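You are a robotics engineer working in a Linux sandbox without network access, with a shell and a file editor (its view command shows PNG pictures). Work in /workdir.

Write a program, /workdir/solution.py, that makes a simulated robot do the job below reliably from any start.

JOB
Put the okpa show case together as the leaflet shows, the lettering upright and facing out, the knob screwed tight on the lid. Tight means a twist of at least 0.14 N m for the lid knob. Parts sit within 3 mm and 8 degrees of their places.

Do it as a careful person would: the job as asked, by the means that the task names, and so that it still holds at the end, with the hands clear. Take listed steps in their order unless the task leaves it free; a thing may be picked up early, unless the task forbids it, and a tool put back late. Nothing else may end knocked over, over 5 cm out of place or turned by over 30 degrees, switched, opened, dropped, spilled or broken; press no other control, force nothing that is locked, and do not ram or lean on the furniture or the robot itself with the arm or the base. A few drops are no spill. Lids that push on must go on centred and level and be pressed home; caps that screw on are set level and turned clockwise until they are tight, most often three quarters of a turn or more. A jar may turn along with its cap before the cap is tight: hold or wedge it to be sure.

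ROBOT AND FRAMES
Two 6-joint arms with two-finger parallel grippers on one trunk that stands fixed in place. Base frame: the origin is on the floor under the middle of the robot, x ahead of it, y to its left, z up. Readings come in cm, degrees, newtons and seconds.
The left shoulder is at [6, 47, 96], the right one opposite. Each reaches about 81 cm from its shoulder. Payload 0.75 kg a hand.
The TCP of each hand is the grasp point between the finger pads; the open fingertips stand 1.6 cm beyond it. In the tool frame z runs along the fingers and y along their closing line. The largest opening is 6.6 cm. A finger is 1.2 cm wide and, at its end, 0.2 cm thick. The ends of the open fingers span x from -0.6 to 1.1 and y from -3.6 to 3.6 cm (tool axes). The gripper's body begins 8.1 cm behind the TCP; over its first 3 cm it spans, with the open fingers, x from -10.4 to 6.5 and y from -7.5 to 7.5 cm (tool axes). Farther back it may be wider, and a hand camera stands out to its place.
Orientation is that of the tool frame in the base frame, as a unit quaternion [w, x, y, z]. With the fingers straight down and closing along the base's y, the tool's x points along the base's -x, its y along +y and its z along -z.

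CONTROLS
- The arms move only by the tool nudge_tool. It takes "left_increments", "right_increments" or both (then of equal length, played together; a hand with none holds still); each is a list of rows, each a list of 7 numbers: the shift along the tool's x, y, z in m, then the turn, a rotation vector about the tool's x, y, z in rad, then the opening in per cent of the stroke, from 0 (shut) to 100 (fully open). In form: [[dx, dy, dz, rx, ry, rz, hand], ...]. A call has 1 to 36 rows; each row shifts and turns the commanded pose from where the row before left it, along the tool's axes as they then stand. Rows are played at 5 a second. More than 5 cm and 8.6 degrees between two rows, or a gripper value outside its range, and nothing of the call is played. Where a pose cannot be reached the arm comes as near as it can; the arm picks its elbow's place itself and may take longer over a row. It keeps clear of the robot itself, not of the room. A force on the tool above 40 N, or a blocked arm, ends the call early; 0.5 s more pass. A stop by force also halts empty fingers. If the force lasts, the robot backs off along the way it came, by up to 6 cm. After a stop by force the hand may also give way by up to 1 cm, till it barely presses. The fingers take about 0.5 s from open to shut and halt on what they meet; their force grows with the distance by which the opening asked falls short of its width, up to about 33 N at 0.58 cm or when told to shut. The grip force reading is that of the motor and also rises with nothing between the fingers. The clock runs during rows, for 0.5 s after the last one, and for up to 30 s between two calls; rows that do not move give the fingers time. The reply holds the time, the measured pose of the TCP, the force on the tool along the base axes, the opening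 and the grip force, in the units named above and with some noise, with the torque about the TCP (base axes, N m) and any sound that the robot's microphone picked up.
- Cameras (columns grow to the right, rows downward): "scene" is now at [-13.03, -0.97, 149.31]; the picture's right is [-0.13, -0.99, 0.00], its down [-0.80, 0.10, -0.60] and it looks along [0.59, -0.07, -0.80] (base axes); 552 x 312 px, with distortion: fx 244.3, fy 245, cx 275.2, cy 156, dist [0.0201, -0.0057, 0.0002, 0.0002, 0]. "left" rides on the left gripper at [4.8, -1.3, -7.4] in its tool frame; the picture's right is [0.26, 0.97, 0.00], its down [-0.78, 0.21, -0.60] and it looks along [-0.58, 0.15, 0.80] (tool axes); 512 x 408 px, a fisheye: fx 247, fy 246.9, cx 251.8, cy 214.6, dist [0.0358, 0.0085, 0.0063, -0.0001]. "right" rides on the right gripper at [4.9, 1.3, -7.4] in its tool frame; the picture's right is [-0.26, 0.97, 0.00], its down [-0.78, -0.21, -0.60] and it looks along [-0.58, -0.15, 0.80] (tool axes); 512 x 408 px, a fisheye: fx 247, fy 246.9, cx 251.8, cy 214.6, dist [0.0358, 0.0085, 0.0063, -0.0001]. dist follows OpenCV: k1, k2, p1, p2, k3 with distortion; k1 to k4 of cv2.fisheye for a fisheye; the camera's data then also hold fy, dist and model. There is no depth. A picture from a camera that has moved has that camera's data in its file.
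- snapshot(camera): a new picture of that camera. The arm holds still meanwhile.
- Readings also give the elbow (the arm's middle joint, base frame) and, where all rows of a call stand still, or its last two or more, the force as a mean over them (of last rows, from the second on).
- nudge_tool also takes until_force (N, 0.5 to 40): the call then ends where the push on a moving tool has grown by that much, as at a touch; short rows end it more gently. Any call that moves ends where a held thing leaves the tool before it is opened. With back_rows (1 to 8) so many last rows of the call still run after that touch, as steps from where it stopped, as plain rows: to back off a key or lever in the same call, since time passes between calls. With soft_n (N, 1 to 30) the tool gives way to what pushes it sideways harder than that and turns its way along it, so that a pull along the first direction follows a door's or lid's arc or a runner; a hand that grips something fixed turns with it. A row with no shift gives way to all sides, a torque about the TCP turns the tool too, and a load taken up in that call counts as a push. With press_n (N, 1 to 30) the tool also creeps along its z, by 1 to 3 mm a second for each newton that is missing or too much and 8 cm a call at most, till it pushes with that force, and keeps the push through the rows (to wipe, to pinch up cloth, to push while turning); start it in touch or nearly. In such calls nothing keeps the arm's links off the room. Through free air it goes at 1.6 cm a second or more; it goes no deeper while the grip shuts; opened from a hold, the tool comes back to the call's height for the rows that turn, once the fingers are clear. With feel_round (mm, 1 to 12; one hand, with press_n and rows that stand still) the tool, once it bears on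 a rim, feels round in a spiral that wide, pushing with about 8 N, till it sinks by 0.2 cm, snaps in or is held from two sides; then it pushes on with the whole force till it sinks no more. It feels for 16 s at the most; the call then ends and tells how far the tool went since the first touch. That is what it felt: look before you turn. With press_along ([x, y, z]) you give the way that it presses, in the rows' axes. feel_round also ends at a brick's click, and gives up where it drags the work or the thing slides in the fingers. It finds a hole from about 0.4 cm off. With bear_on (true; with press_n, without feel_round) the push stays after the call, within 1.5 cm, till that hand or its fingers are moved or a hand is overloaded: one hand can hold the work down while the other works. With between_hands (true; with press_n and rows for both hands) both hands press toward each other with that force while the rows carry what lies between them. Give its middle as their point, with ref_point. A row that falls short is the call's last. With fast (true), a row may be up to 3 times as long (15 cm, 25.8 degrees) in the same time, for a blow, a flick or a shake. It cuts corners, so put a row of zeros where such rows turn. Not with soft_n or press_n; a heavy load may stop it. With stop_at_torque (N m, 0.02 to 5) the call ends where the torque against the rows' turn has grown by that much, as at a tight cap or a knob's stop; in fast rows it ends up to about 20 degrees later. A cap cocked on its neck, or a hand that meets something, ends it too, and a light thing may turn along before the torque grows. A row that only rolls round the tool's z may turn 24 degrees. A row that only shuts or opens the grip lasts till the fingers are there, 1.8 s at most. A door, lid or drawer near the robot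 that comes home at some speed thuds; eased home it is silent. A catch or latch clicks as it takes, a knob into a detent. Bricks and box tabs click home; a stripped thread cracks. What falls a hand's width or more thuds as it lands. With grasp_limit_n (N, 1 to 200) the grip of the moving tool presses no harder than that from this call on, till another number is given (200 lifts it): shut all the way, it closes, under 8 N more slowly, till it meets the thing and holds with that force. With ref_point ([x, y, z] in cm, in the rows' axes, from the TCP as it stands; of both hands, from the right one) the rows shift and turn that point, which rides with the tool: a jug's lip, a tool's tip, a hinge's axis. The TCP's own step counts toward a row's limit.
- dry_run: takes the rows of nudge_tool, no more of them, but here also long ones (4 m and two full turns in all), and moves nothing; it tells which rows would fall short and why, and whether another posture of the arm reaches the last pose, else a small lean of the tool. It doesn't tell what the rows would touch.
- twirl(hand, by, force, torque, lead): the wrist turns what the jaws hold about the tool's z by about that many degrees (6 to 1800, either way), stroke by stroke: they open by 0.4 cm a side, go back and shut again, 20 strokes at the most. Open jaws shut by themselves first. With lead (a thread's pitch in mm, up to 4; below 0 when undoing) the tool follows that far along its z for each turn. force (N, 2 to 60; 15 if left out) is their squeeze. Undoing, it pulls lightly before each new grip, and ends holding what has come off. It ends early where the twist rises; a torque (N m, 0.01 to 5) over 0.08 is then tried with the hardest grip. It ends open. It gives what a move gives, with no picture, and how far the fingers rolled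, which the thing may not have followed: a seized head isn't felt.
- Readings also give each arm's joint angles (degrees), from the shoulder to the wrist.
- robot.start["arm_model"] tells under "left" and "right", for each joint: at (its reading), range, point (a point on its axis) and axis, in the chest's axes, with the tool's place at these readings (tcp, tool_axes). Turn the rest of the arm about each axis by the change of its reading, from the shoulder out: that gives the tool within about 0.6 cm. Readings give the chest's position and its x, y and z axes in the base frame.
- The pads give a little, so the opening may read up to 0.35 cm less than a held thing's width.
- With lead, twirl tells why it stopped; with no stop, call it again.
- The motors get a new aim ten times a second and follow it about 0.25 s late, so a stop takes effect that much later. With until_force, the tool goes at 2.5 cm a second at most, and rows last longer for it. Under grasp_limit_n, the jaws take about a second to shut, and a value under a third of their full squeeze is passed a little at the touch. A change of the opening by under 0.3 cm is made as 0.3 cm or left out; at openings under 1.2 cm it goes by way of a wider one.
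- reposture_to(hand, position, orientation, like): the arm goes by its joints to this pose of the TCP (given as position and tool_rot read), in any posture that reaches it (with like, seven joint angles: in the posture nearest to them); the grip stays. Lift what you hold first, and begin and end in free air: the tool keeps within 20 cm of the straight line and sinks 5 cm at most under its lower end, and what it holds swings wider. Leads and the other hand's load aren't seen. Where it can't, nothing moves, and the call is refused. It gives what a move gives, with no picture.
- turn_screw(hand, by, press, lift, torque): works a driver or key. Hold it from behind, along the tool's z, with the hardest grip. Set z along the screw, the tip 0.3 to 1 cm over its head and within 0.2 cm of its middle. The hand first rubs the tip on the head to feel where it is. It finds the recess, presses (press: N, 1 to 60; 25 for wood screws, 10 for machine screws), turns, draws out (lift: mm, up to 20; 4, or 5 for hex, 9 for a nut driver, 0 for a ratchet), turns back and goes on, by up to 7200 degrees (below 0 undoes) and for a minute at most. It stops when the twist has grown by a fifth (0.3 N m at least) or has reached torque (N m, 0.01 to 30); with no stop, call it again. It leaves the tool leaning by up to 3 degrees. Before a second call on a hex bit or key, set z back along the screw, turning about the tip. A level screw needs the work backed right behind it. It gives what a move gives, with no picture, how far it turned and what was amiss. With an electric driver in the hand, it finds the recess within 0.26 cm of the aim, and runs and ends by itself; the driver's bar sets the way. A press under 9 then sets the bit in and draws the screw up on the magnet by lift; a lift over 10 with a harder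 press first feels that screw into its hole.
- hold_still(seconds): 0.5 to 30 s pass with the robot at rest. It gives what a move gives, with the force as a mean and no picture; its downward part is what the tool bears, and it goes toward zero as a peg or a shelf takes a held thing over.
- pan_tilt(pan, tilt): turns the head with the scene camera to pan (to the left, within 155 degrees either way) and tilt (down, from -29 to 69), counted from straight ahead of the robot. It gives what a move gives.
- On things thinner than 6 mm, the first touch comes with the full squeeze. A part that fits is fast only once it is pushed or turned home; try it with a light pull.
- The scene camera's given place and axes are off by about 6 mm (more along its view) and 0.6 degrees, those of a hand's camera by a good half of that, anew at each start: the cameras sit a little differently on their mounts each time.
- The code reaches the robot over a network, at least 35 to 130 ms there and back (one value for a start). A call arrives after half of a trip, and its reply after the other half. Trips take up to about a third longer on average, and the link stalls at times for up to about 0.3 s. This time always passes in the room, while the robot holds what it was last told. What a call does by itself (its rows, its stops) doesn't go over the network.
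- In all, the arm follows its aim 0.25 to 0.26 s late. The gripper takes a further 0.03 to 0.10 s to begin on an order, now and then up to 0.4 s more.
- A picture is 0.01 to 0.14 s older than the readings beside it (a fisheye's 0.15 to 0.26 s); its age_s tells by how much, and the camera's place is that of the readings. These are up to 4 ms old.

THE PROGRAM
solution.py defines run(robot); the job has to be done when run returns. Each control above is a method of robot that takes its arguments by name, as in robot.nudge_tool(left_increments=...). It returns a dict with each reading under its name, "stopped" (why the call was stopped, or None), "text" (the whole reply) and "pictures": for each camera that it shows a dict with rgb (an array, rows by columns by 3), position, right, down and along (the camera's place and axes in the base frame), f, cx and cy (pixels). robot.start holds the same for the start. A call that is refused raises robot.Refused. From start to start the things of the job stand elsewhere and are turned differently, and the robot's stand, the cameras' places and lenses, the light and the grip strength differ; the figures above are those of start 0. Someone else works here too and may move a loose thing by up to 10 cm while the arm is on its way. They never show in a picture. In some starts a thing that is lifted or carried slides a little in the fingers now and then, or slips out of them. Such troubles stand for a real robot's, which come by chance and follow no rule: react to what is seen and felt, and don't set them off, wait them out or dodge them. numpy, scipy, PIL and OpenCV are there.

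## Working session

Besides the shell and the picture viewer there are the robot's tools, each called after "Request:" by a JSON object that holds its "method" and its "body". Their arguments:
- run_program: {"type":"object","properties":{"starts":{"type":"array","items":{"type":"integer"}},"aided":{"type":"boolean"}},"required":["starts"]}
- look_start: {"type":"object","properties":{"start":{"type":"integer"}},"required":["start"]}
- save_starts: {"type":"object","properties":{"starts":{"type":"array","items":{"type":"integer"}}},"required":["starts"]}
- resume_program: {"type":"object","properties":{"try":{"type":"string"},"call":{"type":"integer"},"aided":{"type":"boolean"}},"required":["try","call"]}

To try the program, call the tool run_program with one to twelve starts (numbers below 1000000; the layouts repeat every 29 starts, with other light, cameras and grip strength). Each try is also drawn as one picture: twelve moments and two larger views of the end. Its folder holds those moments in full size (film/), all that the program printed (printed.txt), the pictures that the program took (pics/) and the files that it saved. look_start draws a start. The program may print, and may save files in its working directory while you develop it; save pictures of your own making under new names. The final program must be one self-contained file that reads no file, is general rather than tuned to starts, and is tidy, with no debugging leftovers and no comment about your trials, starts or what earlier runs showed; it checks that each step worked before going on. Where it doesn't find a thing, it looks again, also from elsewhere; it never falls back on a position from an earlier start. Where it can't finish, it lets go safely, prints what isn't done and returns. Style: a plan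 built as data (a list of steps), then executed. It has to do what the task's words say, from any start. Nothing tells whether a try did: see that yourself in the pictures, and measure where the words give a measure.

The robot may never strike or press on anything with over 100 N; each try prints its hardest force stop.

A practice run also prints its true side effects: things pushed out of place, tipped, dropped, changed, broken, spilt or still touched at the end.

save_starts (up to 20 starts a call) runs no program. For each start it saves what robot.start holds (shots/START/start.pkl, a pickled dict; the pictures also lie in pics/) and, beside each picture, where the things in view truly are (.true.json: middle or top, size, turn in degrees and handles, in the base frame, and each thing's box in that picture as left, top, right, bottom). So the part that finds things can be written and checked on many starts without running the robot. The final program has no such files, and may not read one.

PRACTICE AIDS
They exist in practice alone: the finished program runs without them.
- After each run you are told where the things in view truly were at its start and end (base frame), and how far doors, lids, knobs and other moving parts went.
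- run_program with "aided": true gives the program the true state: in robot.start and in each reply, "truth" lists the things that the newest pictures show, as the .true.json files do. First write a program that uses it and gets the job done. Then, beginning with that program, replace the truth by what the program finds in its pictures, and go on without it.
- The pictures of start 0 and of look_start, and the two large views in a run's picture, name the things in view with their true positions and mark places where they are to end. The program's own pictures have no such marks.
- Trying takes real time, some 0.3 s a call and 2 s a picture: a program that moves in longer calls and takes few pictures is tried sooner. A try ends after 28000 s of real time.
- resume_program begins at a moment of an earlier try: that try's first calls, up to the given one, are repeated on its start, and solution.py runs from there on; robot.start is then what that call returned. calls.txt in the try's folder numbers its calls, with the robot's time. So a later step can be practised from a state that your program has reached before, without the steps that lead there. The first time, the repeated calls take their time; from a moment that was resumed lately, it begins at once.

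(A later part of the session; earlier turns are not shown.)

```bash
cd /workdir && sed -n 1400,1845p solution.py
```

```text
            return options[scores.argmax()], places[scores.argmax()], scores.max()

        best, *others = sorted((rate(grid(xs, ys, [yaw])) for yaw in pattern.headings), key=lambda result: -result[2])
        for step in (0.5, 0.2):
            steps = step * np.arange(-3, 4)
            best = rate(best[0] + grid(steps, steps, 3 * steps * (len(pattern.headings) > 1)))
        return [(place, score) for _, place, score in [best] + others[:count - 1] if score >= pattern.enough]


# ------------------------------------------------------------------------------------- the workshop

RESTING, ASKEW = spread(0.7, 0.7, 0.02, 0.05, 0.05, 3), spread(0, 0, 0.2, 1, 1, 0)
IN_STAND, FALLEN, PROPPED = spread(0.1, 0.1, 0.1, 1, 1, 2), spread(0.2, 0.2, 0.3, 1, 1, 3), spread(0.3, 0.3, 0.15, 4, 4, 1)


class Part(Thing):
    """A part of the case.  Until it has a seat, it keeps where it was taken from and how far it has to rise to come free."""

    def __init__(self, world, name, parent, local, covariance, kind):
        super().__init__(world, name, parent, local, covariance, kind.shape)
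        self.kind, self.seat, self.origin, self.rise = kind, None, (parent, local), kind.stand_depth
        self.alternatives, self.gripped, self.floor, self.tried = [], None, 0.0, Counter()
        self.fallen, self.votes, self.fitting = False, np.zeros(2), None

    @property
    def held(self):
        return isinstance(self.parent, Arm)

    @property
    def stray(self):
        """A part may have slid between the pads; a standing pane can only have moved along its slots."""
        if self.held:
            return seen_from(inv(self.local), spread(0.3, 0.01, 0.4, self.kind.give, 3, 0.3))
        if self.fallen:
            return FALLEN
        if self.alternatives and not self.tried:
            return PROPPED
        return Thing.stray if self.shape.screens else spread(0.3, 0.02, 0, 0, 0, 0.1)

    @property
    def screens(self):
        """In their rack the panes mirror each other too much to be seen through."""
        return self.shape.screens or self.shape.boxes * (self.parent is self.origin[0])

    def guesses(self, share):
        """A held part may have turned between the pads, or slid down as far as the floor of its seat."""
        out = list(self.alternatives)
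        if self.held and share < CONVINCING:
            down, body = unit(-self.parent.pose[2, :3] * [1, 0, 1]), Space(boxes_of(self, np.eye(4)))
            starts = [shift(*slide * down) @ self.gripped for slide in np.arange(0, 5, 1.2)]
            starts += [self.local] * int(min(apart(start, self.local)[1] for start in starts) > 6)
            out += [turn('y', angle) @ start for start in starts for angle in self.kind.pivots
                    if body.distance(apply(inv(start), PAD[None])).min() < 0.1 and (self.parent.pose @ start)[2, 3] > self.floor - 0.6]
        return out

    def orient(self, picture, camera):
        """Rolls the axes of a fallen post to where its grooves have been seen."""
        self.votes = self.votes + grooves(picture, inv(self.pose) @ camera.pose, self.world.solids(self.pose, self))
        while self.votes.min() < 0:
            self.world.attach(self, self.parent, turn('z', 90))
            self.votes, self.gripped = self.votes[::-1] * [1, -1], self.local

    def flip(self):
        """A post is the same with its ends swapped."""
        self.world.attach(self, self.parent, POST_FLIP)
        self.votes, self.gripped = self.votes[::-1], self.local


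@dataclass
class Transfer:
    """How a part gets into a seat of this depth: directly, or by way of a pose at which it changes hands."""
    part: Part
    base: Thing
    seat: np.ndarray
    depth: float
    pick: Hold
    place: Hold
    cost: float
    relay: np.ndarray | None = None

    def tool(self, height):
        """The tool pose that puts the part, as it sits in the hand, this high over its seat."""
        return shift(z=height) @ self.base.pose @ self.seat @ inv(self.part.local)

    def errors(self):
        """Where each foot of the part is, counted from its place in the seat."""
        feet = np.c_[self.part.kind.feet, np.zeros(len(self.part.kind.feet))]
        return apply(inv(self.base.pose @ self.seat) @ self.part.pose, feet) - feet

    def beside(self, aside=(0, 0)):
        return np.abs(self.errors()[:, :2] - aside).max()

    def height(self):
        return self.errors()[:, 2].max()

    def clearance(self):
        return self.errors()[:, 2].min()

    def astray(self):
        return max(self.beside(), self.height())


class Workshop(Robot):
    """The robot with what it knows of the table, and its ways of moving about there."""

    def __init__(self, link):
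        super().__init__(link)
        world = self.world
        self.table = Thing(world, 'table', None, shift(z=74), spread(0.001, 0.001, 0.4, 0.05, 0.05, 0.001), Shape([], [TABLE], []))
        self.plinth = Thing(world, 'plinth', self.table, np.eye(4), RESTING, plinth_shape())
        self.leaflet = Thing(world, 'leaflet', self.table, np.eye(4), RESTING, leaflet_shape())
        self.boards = [Thing(world, name, self.table, np.eye(4), RESTING, shape)
                       for name, shape in (('post board', post_board_shape()), ('pane board', pane_board_shape()))]
        post, short, long = post_kind(), pane_kind(SHORT_PANE), pane_kind(LONG_PANE)
        self.posts = [Part(world, 'post', self.boards[0], stand, spread(0.05, 0.05, 0.02, 0.3, 0.3, 1), post) for stand in POST_STANDS]
        self.lettered, *self.short_panes, self.plain = self.panes = [
            Part(world, name, self.boards[1], stand, spread(0.15, 0.05, 0.02, 0.5, 0.05, 0.3), kind) for name, kind, stand
            in zip(('lettered pane', 'short pane', 'short pane', 'plain pane'), (long, short, short, long), PANE_STANDS)]
        self.frame, self.lid, self.knob = [Part(world, name, self.table, np.eye(4), RESTING, kind) for name, kind
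                                           in (('top frame', frame_kind()), ('lid', lid_kind()), ('knob', knob_kind()))]
        self.parts, self.suspects = self.posts + self.panes + [self.frame, self.lid, self.knob], []
        self.front = self.facing = None

    def other(self, arm):
        return self.left if arm is self.right else self.right

    def space(self, without=(), arm=None):
        """Everything that stands or may stand about, the strips beside the boards, and the given arm with what it holds."""
        moving = [part for part in self.parts if part.held or part in without]
        things = [self.table, self.plinth, self.leaflet, *self.boards, *[part for part in self.parts if not {part, part.parent} & {*moving}]]
        boxes = [box for thing in things if thing.present and thing not in without for box in boxes_of(thing)]
        boxes += [(board.pose, block(22, 22, 0, height, 21, (gap + 22) * side))
                  for board, side in zip(self.boards, (1, -1)) if board.present for gap, height in ((17, 5), (22, 13))]
        if arm is not None:
            boxes += arm_boxes(arm) + (boxes_of(arm.held) if arm.held and arm.held not in without else [])
        return Space(boxes + self.suspects + [(np.eye(4), PLATFORM)])

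    def home(self, arm):
        return shift(30, 40 * arm.side, 106) @ pointing(-25 * arm.side, 10)

    def load(self, arm):
        """Points on the held part in the tool's frame, and below them the room that it needs if it slides."""
        if arm.held is None:
            return None
        points = apply(arm.held.local, arm.held.shape.points(2.0))
        return np.vstack([points, points - 1.5 * arm.pose[2, :3]])

    def drive(self, arm, goal, margins=(2.5, 1.0)):
        opening, space = arm.opening if arm.held else max(arm.opening, arm.grip * STROKE / 100), self.space(arm=self.other(arm))
        waypoints = next(filter(None, (route(arm, goal, space, opening, self.load(arm), margin) for margin in margins)), None)
        if waypoints is None:
            raise NoWay(f'no clear way for the {arm.name} arm')
        self.follow({arm: [q for leg in zip(waypoints, waypoints[1:]) for q in paced(leg, arm.side, 2.5 if arm.held else 3.5)]})

    def park(self, arm):
        if apart(arm.pose, self.home(arm))[0] > 3:
            self.drive(arm, self.home(arm))

    def travel(self, arm, goal):
        """Goes to a true tool pose by a clear way; the other arm steps aside if it has to."""
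        other = self.other(arm)
        if other.held is None and Space(arm_boxes(other)).room(arm, [arm.posture(goal)], STROKE, self.load(arm))[0] < 3:
            self.park(other)
        try:
            self.drive(arm, goal, (2.5,))
        except NoWay:
            if other.held is None:
                self.park(other)
            self.drive(arm, goal)

    def holds(self, kind, grasps, rest, rise, space, drops=(0.0,), leans=(0.0,)):
        """All holds with these grasps on a part at a resting pose, by arm and number of the grasp."""
        found = {}
        for arm, (i, (grasp, _)), lean in itertools.product(self.arms, enumerate(grasps), leans):
            if not (lean and (arm, i) in found and found[arm, i].cost < 1.5):
                way = hold(arm, kind, grasp, rest, rise, space, drops, lean)
                if way is not None and ((arm, i) not in found or way.cost < found[arm, i].cost):
                    found[arm, i] = way
        return found

    def transfer(self, part, base, seats, depth):
        """The best way to bring a part, from where it rests or from the hand, to one of these seats; with no base, into the other hand."""
        kind, space, grasps = part.kind, self.space([part]), part.kind.grasps
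        if part.held:
            grasps = grasps + [(inv(part.local), 0.0)]
            picks = {(part.parent, len(grasps) - 1): Hold(part.parent, inv(part.local), 0.0, PARTING)}
        else:
            picks = self.holds(kind, grasps, part.pose, part.rise + 1, space, leans=kind.leans)
        costs = [cost + part.tried[grasp.tobytes()] for grasp, cost in grasps]
        places = [(seat, key, place) for seat in seats
                  for key, place in self.holds(kind, grasps, base.pose @ seat, depth + HOVER, space, kind.drops).items()]
        best = min((Transfer(part, base, seat, depth, picks[key], place, costs[key[1]] + picks[key].cost + place.cost)
                    for seat, key, place in places if key in picks), key=lambda option: option.cost, default=None)
        if base is None:
            places = [(None, (arm, k), Hold(arm, grasp, 0.0, PARTING)) for arm in self.arms for k, (grasp, _) in enumerate(grasps)]
        relays = [(RELAY_COST + 0.6 * costs[i] + pick.cost + costs[k] + place.cost, k, seat, pick, place)
                  for (arm, i), pick in picks.items() for seat, (taker, k), place in places if arm is not taker and k < len(kind.grasps)]
        tries = 0
        for cost, k, seat, pick, place in sorted(relays, key=lambda relay: relay[0]):
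            if tries > 60 or (best is not None and best.cost < cost):
                break
            if sharing(kind, pick.grasp)[k]:
                tries, at = tries + 1, meeting(kind, pick, place, space, part.fallen)
                if at is not None:
                    return Transfer(part, base, seat, depth, pick, place, cost, at)
        return best

    def goal_for_plinth(self):
        """Each part goes in best by the arm that fetches it; the panes' rack leaves only some of their grasps free."""
        def job(part, seat, side, relay, direct=None, turns=(0,)):
            seat, steep = shift(z=part.kind.seat_depth + HOVER) @ seat, [way for way in part.kind.grasps if way[0][2, 2] < -0.6]
            return [(side, steep if direct is None else direct, seat @ turn('z', angle), 0) for angle in turns] + [(-side, steep, seat, relay)]

        def free(pane):
            picks = self.holds(pane.kind, pane.kind.grasps, pane.pose, pane.rise + 1, self.space([pane]))
            return [pane.kind.grasps[i] for arm, i in picks if arm is self.right]

        lid_seat, knob, short = FRAME_SEAT @ LID_SEAT, self.knob, self.short_panes[0]
        jobs = [job(post, seat, 1, RELAY_COST) for post, seat in zip(self.posts, POST_SEATS)]
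        jobs += [job(short, seat, -1, 2 * RELAY_COST, free(short), (0, 180)) for seat in SHORT_SEATS]
        jobs += [job(self.plain, seat, -1, RELAY_COST) for seat in LONG_SEATS]
        jobs += [job(self.frame, FRAME_SEAT, 1, np.inf), job(self.lid, lid_seat, -1, np.inf),
                 job(knob, lid_seat @ KNOB_SEAT, 1, np.inf)]
        from_above = upright(knob.kind.grasps)[:1]
        jobs += 3 * [[(side, from_above, shift(z=2) @ lid_seat @ KNOB_SEAT, extra) for side, extra in ((1, 0), (-1, 0.7))]]
        return work_place(self.plinth, self.boards, self.front, self.facing, jobs)


# ------------------------------------------------------------------------------------------ looking

class Observer(Workshop):
    """Finds the things and keeps track of them."""

    def __init__(self, link):
        super().__init__(link)
        self.patterns = {self.boards[0]: POST_BOARD_PATTERN, self.boards[1]: PANE_BOARD_PATTERN, self.plinth: PLINTH_PATTERN,
                         self.frame: FRAME_PATTERN, self.leaflet: LEAFLET_PATTERN, self.lid: LID_PATTERN, self.knob: KNOB_PATTERN}
        self.lookalikes = {self.frame: [self.plinth], self.leaflet: [self.plinth], self.lid: [self.plinth, self.leaflet],
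                           self.knob: [self.leaflet, self.lettered]}
        self.wanted, self.earlier = set(self.patterns), None
        for thing in self.wanted:
            thing.lost = True

    def regard(self, arm, *focus):
        return self.recognise(*self.snapshot(arm), *focus)

    def recognise(self, picture, camera, *focus):
        """Matches a picture first to the large things and then to those in focus; returns what was seen."""
        large = [thing for thing in (self.plinth, *self.boards, self.frame, self.lid) if thing.present and thing not in focus]
        large.sort(key=lambda thing: -self.world.in_view(picture, camera, thing))
        seen = [thing for thing in large + list(focus) if self.world.observe(picture, camera, thing)]
        for post in self.posts:
            if post.fallen and post in seen:
                post.orient(picture, camera)
        return seen

    def watch(self, arm, points, face, anew, busy=()):
        """Brings an arm's camera to where it sees these points, square to a face if there is one, clear of the other arm's coming tool poses."""
        worker, points, here = self.other(arm), np.array(points), arm.camera.pose[:3, 3]
        boxes = [box for tool in busy for box in arm_boxes(worker, worker.posture(tool))]
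        spaces, target = (self.space(arm=worker), Space(boxes)), points.mean(0)
        solids = self.world.solids(without=arm)
        fingers = [ConvexHull(finger_corners(STROKE, side)).equations for side in (1, -1)]
        toward = heading(pose(np.c_[target - shoulder(arm.side), Y, Z]))
        options = []
        for tool in [arm.pose] + [shift(*target) @ pointing(toward + swing, tilt) @ shift(2, 0, -distance)
                                  for swing in range(-80, 81, 20) for tilt in (15, 30, 45, 60, 72) for distance in (13, 18, 24, 31)]:
            cost = strain(arm, arm.posture(tool))[0] if stretch(tool, arm.side) < REACH else np.inf
            if np.isfinite(cost):
                eye, local = (tool @ arm.camera.local)[:3, 3], apply(inv(tool), points)
                ahead = unit(apply(inv(arm.camera.local), local))[:, 2] > np.cos(np.radians(44))
                seen = ahead & ~hidden(points, eye, solids) & ~hidden(local, arm.camera.local[:3, 3], fingers)
                aslant = 3 * max(0.0, 0.8 - abs(unit(eye - target) @ face))
                moving = 2 * (np.linalg.norm(eye - here) < 9) if anew else 0.15 * bool(options)
                options.append((aslant + 0.3 * cost + np.linalg.norm(eye - target) / 20 + 3 * (1 - seen.mean()) + moving, tool))
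        arm.grip = 100.0
        for _, tool in sorted(options, key=lambda option: option[0]):
            if min(space.room(arm, [arm.posture(tool)], STROKE)[0] for space in spaces) > 3:
                if apart(tool, arm.pose)[0] > 0.5 or arm.opening < STROKE - 0.5:
                    self.travel(arm, tool)
                return

    def behold(self, arm, part, anew=False):
        """Takes a free arm's camera to a part and looks at it."""
        points = apply(part.pose, 1.02 * part.shape.points(8) + 0.1 * Z)
        self.watch(arm, points, part.pose[:3, :3] @ part.kind.face, anew)
        return part in self.regard(arm, part)

    def nearest_arm(self, thing):
        return self.left if thing.pose[1, 3] > 0 else self.right

    def examine(self, part):
        """Looks closely, from two sides, at a part whose place is only roughly known."""
        arm = self.nearest_arm(part)
        seen = [self.behold(arm, part, anew) for anew in (False, True)]
        if sum(seen) == 1:
            self.behold(arm, part, True)
        part.alternatives = []
        if not any(seen):
            part.lost = True
            self.miss(part)

    def miss(self, thing):
        """The thing has to be searched for."""
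        self.wanted.add(thing)
        self.world.loosen(thing, spread(0.7, 0.7, 0, 0, 0, 3))
        raise Trouble(f'the {thing.name} is not where it was')

    def lose(self, part):
        """Notes a part as dropped.  The frame and the lid are first looked for straight below; so is the knob, unless it shows elsewhere."""
        self.world.attach(part, self.table)
        part.rise = part.kind.stand_depth
        if part in self.patterns:
            below = self.supports(part).rest(flat(*part.local[:2, 3], 0, heading(part.local)), self.patterns[part].sole)
            self.world.put(part, self.table, below, RESTING + 2 * ASKEW)
            part.alternatives = [below @ flat(x, y, 0, 0) for x, y in circle(1.5, 6)]
        else:
            part.lost = True
        if part not in (self.frame, self.lid):
            self.wanted.add(part)

    def on_table(self, boxes):
        return [(inv(self.table.pose) @ at, box) for at, box in boxes]

    def supports(self, thing):
        """What the thing may lie on: a large part on the boards or on top of the case, a small one on anything flat."""
        if thing is self.knob or thing in self.posts:
            boxes = [box for other in (*self.boards, self.plinth, self.frame, self.lid) if other.present for box in boxes_of(other)]
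        else:
            boxes = [boxes_of(board)[0] for board in self.boards if board.present and thing in self.parts]
        if thing in self.parts and all(post.seat is not None for post in self.posts):
            boxes.append((self.plinth.pose @ FRAME_SEAT, block(*CASE_HALF, 0, FRAME_SOCKET if thing is self.frame else FRAME_HEIGHT)))
        return Heights(self.on_table(boxes))

    def locate(self, thing, survey, camera):
        """Searches a picture for a thing by its pattern."""
        pattern, heights, (xs, ys) = self.patterns[thing], self.supports(thing), TABLE_AREA
        if thing in self.boards:
            ys = ys[ys > 0] if thing is self.boards[0] else ys[ys < 0]
        ignore = [box for other in self.lookalikes.get(thing, []) if other.present for box in boxes_of(other)]
        found = survey.search(pattern, xs, ys, heights, self.on_table(ignore))
        if not found:
            return
        place = found[0][0]
        if abs(wrap(heading(place) - heading(thing.pose))) > 90:
            place = place @ turn('z', 180)
        local = heights.rest(place, pattern.sole)
        self.world.put(thing, self.table, local, RESTING + ASKEW * (local[2, 2] < 0.9999) + spread(5, 5, 0, 0, 0, 0))
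        self.world.fuse(thing, camera, inv(camera.pose) @ thing.pose, np.diag([1.5, 1.5, 0, 0, 0, 0]))
        self.wanted.discard(thing)
        if thing is self.knob:
            thing.alternatives = [survey.along_sight(place, height) for height in (0, BOARD_TOP, RACK_TOP)]
            thing.alternatives += [survey.along_sight(place, 0.6) @ turn('z', way) @ turn('y', 22) for way in range(0, 360, 60)]

    def traces(self, post, survey):
        """Near where a post was dropped, its stand and each change in the picture give poses that it may have, with their spreads."""
        survey.compare(self.earlier)
        heights, (x, y, _) = self.supports(post), apply(post.pose, POST_LENGTH / 2 * Z)
        xs, ys = np.arange(max(x - 20, self.front - 2), x + 20), np.arange(y - 20, y + 20)
        stand = inv(self.table.pose) @ post.origin[0].pose @ post.origin[1]
        ignore = boxes_of(post, stand) + self.on_table(arm_boxes(self.left) + arm_boxes(self.right))
        if np.hypot(*stand[:2, 3] - (x, y)) < 5:
            yield [(stand @ turn('z', roll), spread(0.1, 0.1, 0.1, 3, 3, 2)) for roll in range(0, 360, 90)]
        for _ in range(3):
            lying = survey.search(LYING_PATTERN, xs, ys, heights, ignore, 7)
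            if not lying:
                return
            rests = [heights.rest(place @ shift(0, aside), LYING_PATTERN.sole) for place, _ in lying for aside in (0, 1, -1, 2, -2)]
            starts = [(rest @ side, seen_from(inv(side), spread(1, 0.5, 0.12, 4, 1, 4)))
                      for rest in rests for side in POST_LYING @ turn('z', np.arange(0, 360, 90))]
            for foot, _ in survey.search(STANDING_PATTERN, xs, ys, heights, ignore):
                starts += [(survey.along_sight(foot, height) @ turn('z', roll), spread(0.7, 0.7, 0.2, 1, 1, 10))
                           for height in (0, 0.75, PLINTH_TOP) for roll in range(0, 360, 20)]
            yield starts
            ignore += boxes_of(post, rests[0] @ POST_LYING)

    def identify(self, post, starts):
        """Looks from three sides whether the post is near one of these poses on the table."""
        places, views = [self.table.pose @ at for at, _ in starts], []
        ends = np.vstack([apply(place, [2 * Z, POST_LENGTH * Z]) for place in places[::8]])
        arm = self.left if ends[:, 1].mean() > 0 else self.right
        self.suspects = [(place, block(1.5, 1.5, 0, POST_LENGTH)) for place in places[::9] if place[2, 2] > 0.9]
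        for face in ((-1, 0, 0), (-0.7, 0.7, 0), (-0.7, -0.7, 0)):
            self.watch(arm, ends, 0.85 * places[0][:3, :3] @ face, bool(views))
            picture, camera = self.snapshot(arm)
            self.recognise(picture, camera)
            views.append((picture, inv(self.table.pose) @ camera.pose, self.world.solids(self.table.pose)))
        evidence, at, votes = max((pin_down(post.shape, views, *start) for start in starts), key=lambda fit: fit[0])
        self.suspects = []
        if evidence > 28:
            self.world.put(post, self.table, at, FALLEN)
            post.fallen, post.votes = True, votes
        return evidence > 28

    def retrace(self, part, survey):
        """Finds a post or pane that has been dropped.  A pane is too clear to be found elsewhere than in its slots."""
        self.lose(part)
        if part in self.panes:
            self.world.put(part, *part.origin, IN_STAND)
        elif not any(self.identify(part, starts) for starts in list(self.traces(part, survey))):
            raise Trouble('the post that was dropped is not to be found')
        self.wanted.discard(part)

    def search(self, arm):
        """Searches a new picture for what is wanted; a board counts as found only if its edges bear it out."""
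        picture, camera = self.snapshot(arm)
        survey = Survey(picture, inv(self.table.pose) @ camera.pose, self.front)
        self.front, sought = survey.front, [thing for thing in self.patterns if thing in self.wanted]
        for thing in sought:
            self.locate(thing, survey, camera)
        seen = self.recognise(picture, camera)
        for board in [board for board in self.boards if board in sought and board not in seen]:
            board.lost = True
            self.wanted.update([board], set(sought).intersection(self.parts))
        return survey

    def survey(self):
        """With the arms out of the way and the hands open, searches for what is wanted."""
        for arm in self.arms:
            arm.grip = 0.0 if arm.held else 100.0
            self.park(arm)
        survey = self.search(None)
        for part in self.wanted.intersection(self.posts + self.panes):
            self.retrace(part, survey)
        if not any(post.fallen for post in self.posts):
            self.earlier = survey.picture

    def lookouts(self):
        return [(arm, shift(x, y * arm.side, 100) @ pointing(-35 * arm.side, tilt))
                for x, y, tilt in ((38, 22, 15), (48, 38, 10), (52, 12, 20)) for arm in self.arms]

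    def require(self, *things):
        """Makes sure that these things are found, with the hands' cameras if the scene camera does not show them."""
        for arm, tool in self.lookouts():
            if not all(thing.present for thing in things) and arm.held is None:
                self.travel(arm, tool)
                self.regard(arm)
                self.search(arm)
        for thing in things:
            if not thing.present:
                raise Trouble(f'the {thing.name} is nowhere to be seen')

    def scout(self):
        """Finds the things, and learns from them how far the hands truly are from their readings."""
        for arm in self.arms:
            above = shift(z=max(0.0, 106 - arm.pose[2, 3])) @ arm.pose
```

```bash
cd /workdir && sed -n 1845,2130p solution.py
```

```text
            above = shift(z=max(0.0, 106 - arm.pose[2, 3])) @ arm.pose
            self.follow({arm: paced([arm.joints, arm.posture(above), arm.posture(self.home(arm))], arm.side)})
        self.turn_head(0, 50)
        self.front = None
        self.survey()
        for arm, tool in self.lookouts()[:2]:
            self.regard(arm)
            self.travel(arm, tool)
            if len(self.regard(arm)) < 2:
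                self.wanted.update(self.patterns)
                arm.forget()
                raise Trouble(f'the {arm.name} hand does not see the table as expected')
        self.require(self.plinth, self.leaflet, *self.boards)
        self.front = Survey(self.earlier, inv(self.table.pose) @ self.scene_camera.pose).front
        self.facing = heading(self.plinth.pose)


# ----------------------------------------------------------------------------------------- handling

ASIDES = [(0, 0), (0, 0), (0, 0.15), (0, -0.15), (0.15, 0), (-0.15, 0), (0, 0)]
LET_GO, IN_GROOVES = spread(0.12, 0.12, 0.3, 1.2, 1.2, 1.5), spread(0.12, 0.04, 0.3, 0.2, 1, 0.3)
LEANING, LAID_IN = spread(0.12, 0.12, 0.06, 2.5, 2.5, 1.5), spread(0.1, 0.1, 0.03, 0.1, 0.1, 0.5)
LEEWAY = 0.45
FINGERTIP, FINGER_ASIDES = np.array([0.35, 0, 1.56]), [(0.1, 0), (0.55, 0), (0.3, 0.45), (0.3, -0.45), (-0.4, 0)]
WRIST_ROLL, LIGHT_GRIP, HARDEST_GRIP = 140, 12, 200
SNUG, TIGHT = 0.1, 0.4  # N m as read, with the wrist's own friction on top of the twist


class Assembler(Observer):
    """The skills: fetching, handing over, setting in and screwing."""

    def holding(self, arm, part):
        return abs(arm.opening - part.kind.width + 0.08) < min(0.45, part.kind.width / 2)

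    def approach(self, part, way):
        """Brings the open fingers round a part, looking as they near it; a pane shows only by what it stands in."""
        arm, expected = way.arm, part.pose
        arm.grip = 100 * part.kind.gape(way.lean) / STROKE
        for move, share in ((self.travel, 1), (self.reach, 0.4)):
            move(arm, way.tool(part.pose) @ exp(share * log(way.exit)))
            seen = self.regard(arm, part)
            if not (part.held or part in seen or (part in self.panes and (share < 1 or part.parent in seen))):
                self.miss(part.parent if share == 1 and part.parent in self.boards and part.parent not in seen else part)
            if np.any(np.greater(apart(expected, part.pose), (2, 15))):
                raise Trouble(f'the {part.name} is not placed as it seemed')
        self.settle(arm, way.tool(part.pose))

    def grab(self, part, way):
        arm, kind = way.arm, part.kind
        self.approach(part, way)
        self.set_grip(arm, 0)
        if not self.holding(arm, part):
            self.release(arm, kind.gape(way.lean), way.exit)
            if part.held:
                raise Trouble(f'the second hand did not get hold of the {part.name}')
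            self.miss(part)
        self.world.attach(part, arm)
        self.world.loosen(part, seen_from(inv(part.local), spread(0.04, 0.5, 0.04, 3, 0.7, 3)))
        squared = np.diag([0, 0.03 ** -2, 0, np.radians(kind.give) ** -2, 0, np.radians(kind.give) ** -2])
        self.world.fuse(arm, part, way.grasp, squared)
        arm.held, part.gripped, part.floor, part.alternatives = part, part.local, self.table.pose[2, 3], []

    def release(self, arm, width, way):
        self.set_grip(arm, width)
        arm.held = None
        self.glide(arm, arm.pose @ way)

    def recheck(self, arm, viewers, doubt=1.0):
        """Makes sure that the part is still in hand and measures anew how it sits there; returns what was seen."""
        part = arm.held
        if not self.holding(arm, part):
            raise Trouble(f'the {part.name} has slipped out')
        self.world.loosen(part, seen_from(inv(part.local), spread(0.1, 0.01, 0.15, part.kind.give, 1.5, 0.3) * doubt ** 2))
        seen = [thing for viewer in viewers for thing in self.regard(viewer, part)]
        return seen

    def as_planned(self, way):
        part = way.arm.held
        distance, angle = apart(way.grasp, inv(part.local))
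        if distance > 0.9 or angle > 7:
            raise Trouble(f'the {part.name} has shifted in the fingers')

    def fetch(self, part, way):
        """Takes a part and lifts it clear; one that slides and stays in its stand is let go again."""
        arm, parent = way.arm, part.parent
        self.grab(part, way)
        start, local = part.pose, inv(parent.pose) @ part.pose
        if parent is self.table and not part.fallen:
            part.origin = parent, local
        self.glide(arm, raised(arm, shift(z=part.rise + 1) @ arm.pose, 2.5), 0.5)
        self.recheck(arm, [arm])
        lifted = (part.pose - start)[2, 3]
        if lifted < part.rise + 0.2:
            self.press(arm, shift(z=-lifted) @ arm.pose)
            self.world.put(part, parent, local, IN_STAND)
            self.release(arm, part.kind.gape(way.lean), way.exit)
            raise Trouble(f'the {part.name} did not come free')
        self.as_planned(way)

    def hand_over(self, move):
        part, giver, taker = move.part, move.pick.arm, move.place.arm
        self.travel(giver, move.relay @ inv(part.local))
        self.recheck(giver, [giver])
        if not self.behold(taker, part):
            self.behold(taker, part, anew=True)
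        self.as_planned(move.pick)
        self.grab(part, replace(move.place, exit=PARTING))
        self.release(giver, part.kind.opening, PARTING)
        self.recheck(taker, self.arms)

    def attend(self, move, anew):
        """Brings the camera of the free hand to bear on the seat."""
        kind, seat = move.part.kind, move.base.pose @ move.seat
        busy = [move.tool(height) @ way for height in (0, move.depth / 2, move.depth) for way in (np.eye(4), move.place.exit) if move.part.held]
        self.watch(self.other(move.place.arm), apply(seat, kind.sights), seat[:3, :3] @ kind.face, anew, busy)

    def bring(self, move):
        """Holds the part over its seat, with the other hand's camera on the spot."""
        part, arm = move.part, move.place.arm
        self.travel(arm, raised(arm, move.tool(move.depth + HOVER), 2.0))
        part.floor = (move.base.pose @ move.seat)[2, 3]
        for anew in (False, True):
            self.attend(move, anew)
            seen = self.recheck(arm, (arm, self.other(arm)), 2.0)
            if part in seen and move.base in seen + [self.table]:
                break
        if move.base not in seen + [self.table]:
            self.miss(move.base)
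        self.as_planned(move.place)

    def wiggle(self, move, offset, height):
        """A post that sits turned in the fingers sticks in the mouth of its socket; it is turned to and fro under the push."""
        post = move.part
        for angle in (3.5, -7, 3.5) if move.height() < move.depth - 0.1 else ():
            if move.height() > move.depth - 0.5:
                post.local = post.local @ turn('z', angle)
                self.press(move.place.arm, offset @ move.tool(height), 0.3)

    def enter(self, move, aside, strict):
        """Lines the part up while it comes down, then dips it; tells whether it went in or met the rim."""
        arm, depth = move.place.arm, move.depth
        helper, offset = self.other(arm), shift(*(move.base.pose @ move.seat)[:3, :2] @ np.array(aside))
        self.glide(arm, offset @ move.tool(depth + 1.0), 0.4)
        self.recheck(arm, (arm, helper), 0.7)
        self.as_planned(move.place)
        for height in (0.7, 0.5, 0.35, 0.3, 0.3):
            self.glide(arm, offset @ move.tool(depth + height), 0.3)
            self.regard(arm, move.part)
            if height < 0.6 and move.beside(aside) < 0.12:
                break
        sunk = 0.22 if move.part is self.knob else 0.4
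        for dip, felt, seen in [(1.2, 0.25, sunk if strict else -1)] if depth < 1 else [(0.9, 0.25, 0.3), (1.8, 1.0, 0.8)]:
            self.press(arm, shift(z=depth - dip - move.height()) @ arm.pose if dip > 1.5 else offset @ move.tool(depth - dip), 0.3)
            if move.part in self.posts:
                self.wiggle(move, offset, depth - dip)
            if move.height() > depth - felt:
                return False
            self.world.loosen(arm, arm.stray / 4)
            self.recheck(arm, [helper], 1.5)
            if move.height() > depth - seen:
                return False
        return True

    def glazing(self, move):
        return move.part in self.panes and move.base is self.plinth

    def splayed(self, move):
        """Whether the posts at a pane's ends lean apart, as they do when an end has missed its groove."""
        posts, splays = sorted(self.posts, key=lambda post: apart(post.local, move.seat)[0])[:2], []
        for look in range(4):
            if look:
                self.attend(move, True)
            picture, camera = self.snapshot(self.other(move.place.arm))
            fits = [self.world.measure(picture, camera, post, post.local) for post in posts]
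            if all(fit is not None and fit.good for fit in fits):
                first, second = (apply(inv(fit.camera), [0 * Z, POST_LENGTH * Z]) for fit in fits)
                feet, tops = np.linalg.norm(first - second, axis=1)
                splays.append(tops - feet)
                if splays[-1] < 0.75 or len(splays) == 2:
                    break
        return min(splays, default=0) >= 0.75

    def lower(self, move, strict):
        """Takes a part that has entered down to its seat; tells whether it got there."""
        arm, last = move.place.arm, move.place.drop - 0.7
        for height in (10, 7.5, 5, 2.3) if self.glazing(move) else (last,):
            self.press(arm, move.tool(height), 0.6)
            if move.depth > 1 and move.height() > max(height, 0) + 0.9:
                return False
        if self.glazing(move):
            if strict and self.splayed(move):
                return False
            self.press(arm, move.tool(max(last, 0.3)), 0.6)
        return True

    def watch_lid(self, move):
        """A knob that the thread has caught lifts the lid with it; the hand then holds the lid."""
        arm, lid, level = move.place.arm, self.lid, self.lid.pose[2, 3]
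        lid.alternatives = [inv(lid.parent.pose) @ self.knob.pose @ inv(move.seat)]
        self.world.loosen(lid, LET_GO)
        for viewer in (self.other(arm), arm):
            self.regard(viewer)
        lid.alternatives = []
        if lid.pose[2, 3] > level + 0.6:
            self.build_in(move)
            self.world.attach(lid, arm)
            arm.held, lid.gripped, lid.seat = lid, lid.local, None
            raise Trouble('the thread has caught and the lid has come up with the knob')

    def insert(self, move):
        arm = move.place.arm
        for attempt, aside in enumerate(ASIDES):
            if self.enter(move, aside, attempt < 2) and self.lower(move, attempt < 5):
                return
            self.press(arm, shift(z=move.depth + 1.2 - move.clearance()) @ arm.pose, 0.6)
            if move.base is self.lid:
                self.watch_lid(move)
        raise Trouble(f'the {move.part.name} does not go in')

    def confirm(self, move):
        """Looks whether a part that was let go sits in its seat."""
        part, arm = move.part, move.place.arm
        if self.glazing(move) and self.splayed(move):
            self.world.put(part, move.base, shift(z=1.2) @ move.seat, IN_GROOVES)
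            part.rise = move.depth - 1
            raise Trouble(f'the {part.name} is wedged between the posts')
        opaque, leeway = part not in self.panes, LEEWAY * (2.4 if move.base is self.lid else max(1.0, move.depth))
        part.alternatives = [move.seat @ shift(z=np.clip(move.depth, 0.8, 1.8))] * opaque
        sightings, needed = sum(part in self.regard(viewer, part) for viewer in (self.other(arm), arm)), 2 if opaque else 1
        for viewer in (self.other(arm), arm):
            if sightings < needed or (opaque and move.astray() > 0.9 * leeway):
                sightings += self.behold(viewer, part, True)
        part.alternatives, part.rise = [], max(move.depth - move.clearance(), 0.5)
        if sightings < needed:
            self.lose(part)
            raise Trouble(f'the {part.name} is not to be seen in its place')
        if (opaque and move.astray() > leeway) or (part.fallen and apart(move.seat, part.local)[1] > 45):
            raise Trouble(f'the {part.name} does not sit right')
        part.fallen = False

    def take_up(self, move):
        if not move.part.held:
            move.part.tried[move.pick.grasp.tobytes()] += 0.5
            self.fetch(move.part, move.pick)
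        if move.relay is not None:
            self.hand_over(move)

    def carry_out(self, move):
        part, arm = move.part, move.place.arm
        self.take_up(move)
        self.bring(move)
        try:
            self.insert(move)
            self.press(arm, arm.pose)
        except Trouble:
            self.take(self.link.hold_still(seconds=1))
            if self.holding(arm, part):
                raise
        self.world.put(part, move.base, move.seat, IN_GROOVES if self.glazing(move) else LET_GO)
        self.release(arm, part.kind.opening, move.place.exit)
        self.confirm(move)

    def set_back(self, part):
        """Returns the part in hand to where it was taken from."""
        parent, local = part.origin
        move = self.transfer(part, parent, [local @ turn('z', angle) for angle in ((0, 90, 180, 270) if part in self.posts else (0,))],
                             part.kind.stand_depth)
        if move is None:
            raise Trouble(f'no way to set the {part.name} back')
        self.carry_out(move)

    def choose(self, parts, base, places, turns):
        """The handiest transfer of one of these parts to the first place that has one; a fallen post may go in with either end."""
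        def handiest(place):
            moves = [self.transfer(part, base, [place @ turn('z', angle) for angle in turns], part.kind.seat_depth) for part in parts]
            return min(filter(None, moves), key=lambda move: move.cost, default=None)

        for place in places:
            move = handiest(place)
            if parts[0].fallen:
                parts[0].flip()
                other = handiest(place)
                if other is not None and (move is None or other.cost < move.cost):
                    return other
                parts[0].flip()
            if move is not None:
```

```bash
cd /workdir && sed -n 2130,2380p solution.py
```

```text
            if move is not None:
                return move
        return None

    def fit(self, parts, base, places, turns):
        """Builds one of these parts into the free place that is farthest from where they are kept."""
        loose = [part for part in parts if part.seat is None]
        if not loose:
            return
        if base in self.wanted or not any(part.held for part in loose):
            self.survey()
        self.require(base, *loose)
        loose = [part for part in loose if part.held or part.fallen or part.parent is base][:1] or loose
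        for part in [part for part in loose if part.alternatives]:
            self.examine(part)
        free = [place for place in places if all(part.seat is None or part.parent is not base or apart(place, part.seat)[0] > 1 for part in self.parts)]
        free.sort(key=lambda place: -np.linalg.norm((base.pose @ place)[:3, 3] - shoulder(1 if parts is self.posts else -1)))
        move = self.choose(loose, base, free, turns)
        if move is None and loose[0].fallen and (detour := self.transfer(loose[0], None, [], 0)):
            self.take_up(detour)
            move = self.choose(loose, base, free, turns)
        if move is None:
            if loose[0].held:
                self.set_back(loose[0])
            elif loose[0] in self.patterns:
                self.wanted.add(loose[0])
            raise Trouble(f'no way to bring the {loose[0].name} to its place')
        self.carry_out(move)
        self.build_in(move)

    def build_in(self, move):
        part = move.part
        part.seat, part.fitting = move.seat, move
        self.world.put(part, move.base, move.seat, LEANING if part in self.posts + self.panes else LAID_IN)
        if part is self.frame:
            del self.patterns[self.frame], self.patterns[self.plinth]
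        if part is self.knob:
            del self.patterns[self.knob]
            self.lid.kind = knobbed(self.lid.kind, part.kind)
        if part in self.posts:
            self.plinth.shape = replace(self.plinth.shape, edges=self.plinth.shape.edges + [edge.moved(move.seat) for edge in part.shape.edges])

    def clasp(self, way, roll, force):
        """Grips the knob with the wrist at this roll, and leans on it lightly so that the lid stays in its frame."""
        arm, knob = way.arm, self.knob
        self.set_grip(arm, knob.kind.opening)
        self.roll(arm, roll - arm.roll(arm.joints), 24)
        self.world.loosen(knob, spread(0.02, 0.02, 0.08, 0, 0, 0))
        self.world.loosen(self.plinth, spread(0.1, 0.1, 0, 0, 0, 1))
        self.regard(arm, knob)
        tool = way.tool(knob.pose)
        self.settle(arm, tool @ turn('z', roll - arm.roll(arm.posture(tool))))
        self.set_grip(arm, 0, grasp_limit_n=force)
        if not self.holding(arm, knob):
            self.release(arm, STROKE, way.exit)
            raise Trouble('the fingers missed the knob')
        self.press(arm, shift(z=-0.3) @ arm.pose)

    def wrench(self, way):
        """Turns the knob bit by bit with the hardest grip; tells whether the wrist met the tight twist."""
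        arm = way.arm
        self.clasp(way, min(arm.roll(arm.joints), WRIST_ROLL - 45), HARDEST_GRIP)
        for _ in range(30):
            self.roll(arm, 1.5, 1.5)
            if arm.twist > TIGHT:
                return True
        return False

    def keep_lid_in(self):
        """Lays the lid in again if it has been seen out of its frame, and looks whether it lies there."""
        lid = self.lid
        if lid.seat is None or lid.parent is not self.frame or lid.fitting.astray() > LEEWAY:
            lid.seat = None
            self.fit([lid], self.frame, [LID_SEAT], (0, 180))
        else:
            self.world.loosen(lid, LET_GO / 4)
            self.confirm(lid.fitting)

    def set_knob(self):
        """If the lid has been missed, the knob is set back till the lid lies in its frame again."""
        lid, knob = self.lid, self.knob
        if lid in self.wanted and lid.parent is self.frame:
            self.wanted.discard(lid)
            self.lose(lid)
        if knob.seat is None and (lid.seat is None or lid.parent is not self.frame):
            if knob.held:
                self.set_back(knob)
            self.keep_lid_in()
        self.fit([knob], lid, [KNOB_SEAT], range(0, 360, 72))

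    def tighten(self):
        """Runs the knob down its thread with long, light strokes, and pulls it tight where they meet resistance."""
        self.keep_lid_in()
        knob = self.knob
        ways = self.holds(knob.kind, upright(knob.kind.grasps), knob.pose, 0, self.space([knob])).values()
        if not ways:
            raise Trouble('the knob is out of reach from above')
        way = min(ways, key=lambda way: way.cost + abs(way.arm.roll(way.arm.posture(way.tool(knob.pose)))) / 100)
        arm, tight = way.arm, False
        self.park(self.other(arm))
        self.approach(knob, way)
        for stroke in range(10):
            self.clasp(way, -WRIST_ROLL, LIGHT_GRIP)
            resisted = self.roll(arm, 2 * WRIST_ROLL, 14, stop_at_torque=SNUG)
            if (resisted or stroke > 5) and (tight := self.wrench(way)):
                break
        self.release(arm, STROKE, way.exit)
        if not tight:
            raise Trouble('the knob does not get tight')
        self.keep_lid_in()

    def socket_grips(self, goal):
        """For each arm a tool pose, in the plinth's frame, with the shut fingers' tip square in the mouth of a socket."""
        space, options = self.space([self.plinth]), {}
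        for arm, corner in itertools.product(self.arms, CORNERS):
            mouth = self.plinth.pose @ shift(*SOCKET_AT * corner, PLINTH_TOP)
            toward = heading(pose(np.c_[mouth[:3, 3] - shoulder(arm.side), Y, Z]))
            for tilt, swing in itertools.product(range(10, 41, 5), (0, -20, 20)):
                square = wrap(toward + swing - heading(mouth), 90)
                tool = shift(*mouth[:3, 3]) @ pointing(toward + swing, tilt, square) @ shift(*-FINGERTIP)
                postures = [arm.posture(shift(z=height) @ tool) for height in (-1, 5)]
                arrival = arm.posture(shift(*apply(goal @ inv(self.plinth.pose), mouth[:3, 3]) - mouth[:3, 3] - Z) @ tool)
                cost = strain(arm, postures).max() + min(strain(arm, arrival)[0], 6) + (tilt / 25) ** 2 + abs(swing) / 100
                if stretch(shift(z=5) @ tool, arm.side) < REACH and space.room(arm, postures, 0).min() > 0:
                    options.setdefault(arm, []).append((cost, corner, tool))
        pairs = sorted(itertools.product(*[options.get(arm, []) for arm in self.arms]), key=lambda pair: pair[0][0] + pair[1][0])
        for (_, corner, left), (_, other, right) in pairs:
            coming = [self.right.posture(shift(z=height) @ right) for height in (0, 5)]
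            if corner != other and Space(arm_boxes(self.left, self.left.posture(left))).room(self.right, coming, 0).min() > 1.5:
                return {self.left: inv(self.plinth.pose) @ left, self.right: inv(self.plinth.pose) @ right}
        raise Trouble('the plinth is out of reach')

    def sink(self, arm, grip):
        """Puts the shut fingers' tip into a socket and returns it in the plinth's frame; from the rim it tries to each side."""
        for aside in FINGER_ASIDES:
            mouth = self.plinth.pose @ grip @ shift(*aside)
            self.settle(arm, mouth @ shift(z=-0.6))
            self.press(arm, mouth @ shift(z=1.1))
            tip = apply(inv(self.plinth.pose) @ arm.pose, FINGERTIP)
            if tip[2] < PLINTH_TOP - 0.4:
                return tip
            self.press(arm, mouth @ shift(z=-1.5))
        raise Trouble('a fingertip does not go into its socket')

    def draw_plinth(self):
        """Slides the plinth, with a fingertip of each hand in a socket, to where both arms reach all of its seats."""
        if self.wanted:
            self.survey()
        plinth, goal = self.plinth, self.goal_for_plinth()
        if np.all(np.less(apart(plinth.pose, goal), (1.5, 4))):
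            return
        grips = self.socket_grips(goal)
        for arm, grip in grips.items():
            arm.grip = 0.0
            (self.travel if arm is self.left else self.drive)(arm, shift(z=5) @ plinth.pose @ grip)
            for back in (2.0, 1.2):
                if plinth not in self.regard(arm):
                    self.miss(plinth)
                self.glide(arm, plinth.pose @ grip @ shift(z=-back))
        tips = {arm: self.sink(arm, grip) for arm, grip in grips.items()}
        self.play({arm: arm.aims([arm.posture(shift(*apply(at, tip) - apply(plinth.pose, tip)) @ arm.pose)
                                  for at in between(plinth.pose, goal, 0.8, 2)]) for arm, tip in tips.items()})
        self.world.put(plinth, self.table, inv(self.table.pose) @ goal, RESTING)
        self.follow({arm: arm.line(shift(z=4) @ arm.pose @ shift(z=-2)) for arm in grips})
        if not any([plinth in self.regard(arm) for arm in grips]):
            self.miss(plinth)
        if not np.all(np.less(apart(plinth.pose, goal), (2, 6))):
            raise Trouble('the plinth did not follow the fingers')

    def recover(self):
        """Notes what has been dropped, and draws empty hands back from what they are close to."""
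        self.take(self.link.hold_still(seconds=1))
        for arm in self.arms:
            self.world.loosen(arm, arm.stray)
            if arm.held and not self.holding(arm, arm.held):
                self.lose(arm.held)
                arm.held = None
            if arm.held is None and self.space().room(arm, [arm.joints], arm.opening)[0] < 1:
                self.press(arm, raised(arm, arm.pose @ shift(z=-3), 3), 0.8)

    def withdraw(self):
        """Lets go of what is in hand, back in its stand or else set down, and takes the hands clear."""
        self.recover()
        for arm in self.arms:
            if arm.held:
                with contextlib.suppress(Trouble):
                    self.set_back(arm.held)
        for arm in self.arms:
            if arm.held:
                part = arm.held
                self.press(arm, shift(z=-self.space([part]).drop(apply(part.pose, part.shape.points()))) @ arm.pose, 0.8)
                self.world.attach(part, self.table)
                self.release(arm, part.kind.opening, PARTING)
        for arm in self.arms:
            self.park(arm)


# ----------------------------------------------------------------------------------------- the plan

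@dataclass
class Step:
    task: str
    action: callable
    arguments: tuple = ()
    attempts: int = 9


def plan(job):
    plinth, either_way = job.plinth, (0, 180)
    return [Step('find the parts', job.scout, attempts=3),
            Step('draw the plinth within reach', job.draw_plinth),
            *[Step(f'stand post {n} in the plinth', job.fit, (job.posts, plinth, POST_SEATS, (0,))) for n in (1, 2, 3, 4)],
            *[Step(f'slide in short pane {n}', job.fit, (job.short_panes, plinth, SHORT_SEATS, either_way)) for n in (1, 2)],
            Step('slide in the plain long pane', job.fit, ([job.plain], plinth, LONG_SEATS, either_way)),
            Step('slide in the lettered pane, lettering outward', job.fit, ([job.lettered], plinth, LONG_SEATS, (0,))),
            Step('set the top frame on the posts', job.fit, ([job.frame], plinth, [FRAME_SEAT], either_way)),
            Step('lay the lid in the frame', job.fit, ([job.lid], job.frame, [LID_SEAT], either_way)),
            Step('set the knob on the stud', job.set_knob),
            Step('screw the knob tight', job.tighten)]


def execute(job, step):
    """Tries a step until its own checks pass; tells whether they did."""
    for attempt in range(step.attempts):
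        try:
            if attempt:
                job.recover()
            step.action(*step.arguments)
            return True
        except (Trouble, ValueError, job.link.Refused) as trouble:
            print(f'{step.task}: {trouble}')
    return False


def run(robot):
    job = Assembler(robot)
    steps = plan(job)
    while steps and execute(job, steps[0]):
        steps.pop(0)
    try:
        job.withdraw()
    except (Trouble, ValueError, robot.Refused) as trouble:
        print(f'take the hands clear: {trouble}')
    print('Not done: ' + '; '.join(step.task for step in steps) if steps else 'The show case is together.')
```

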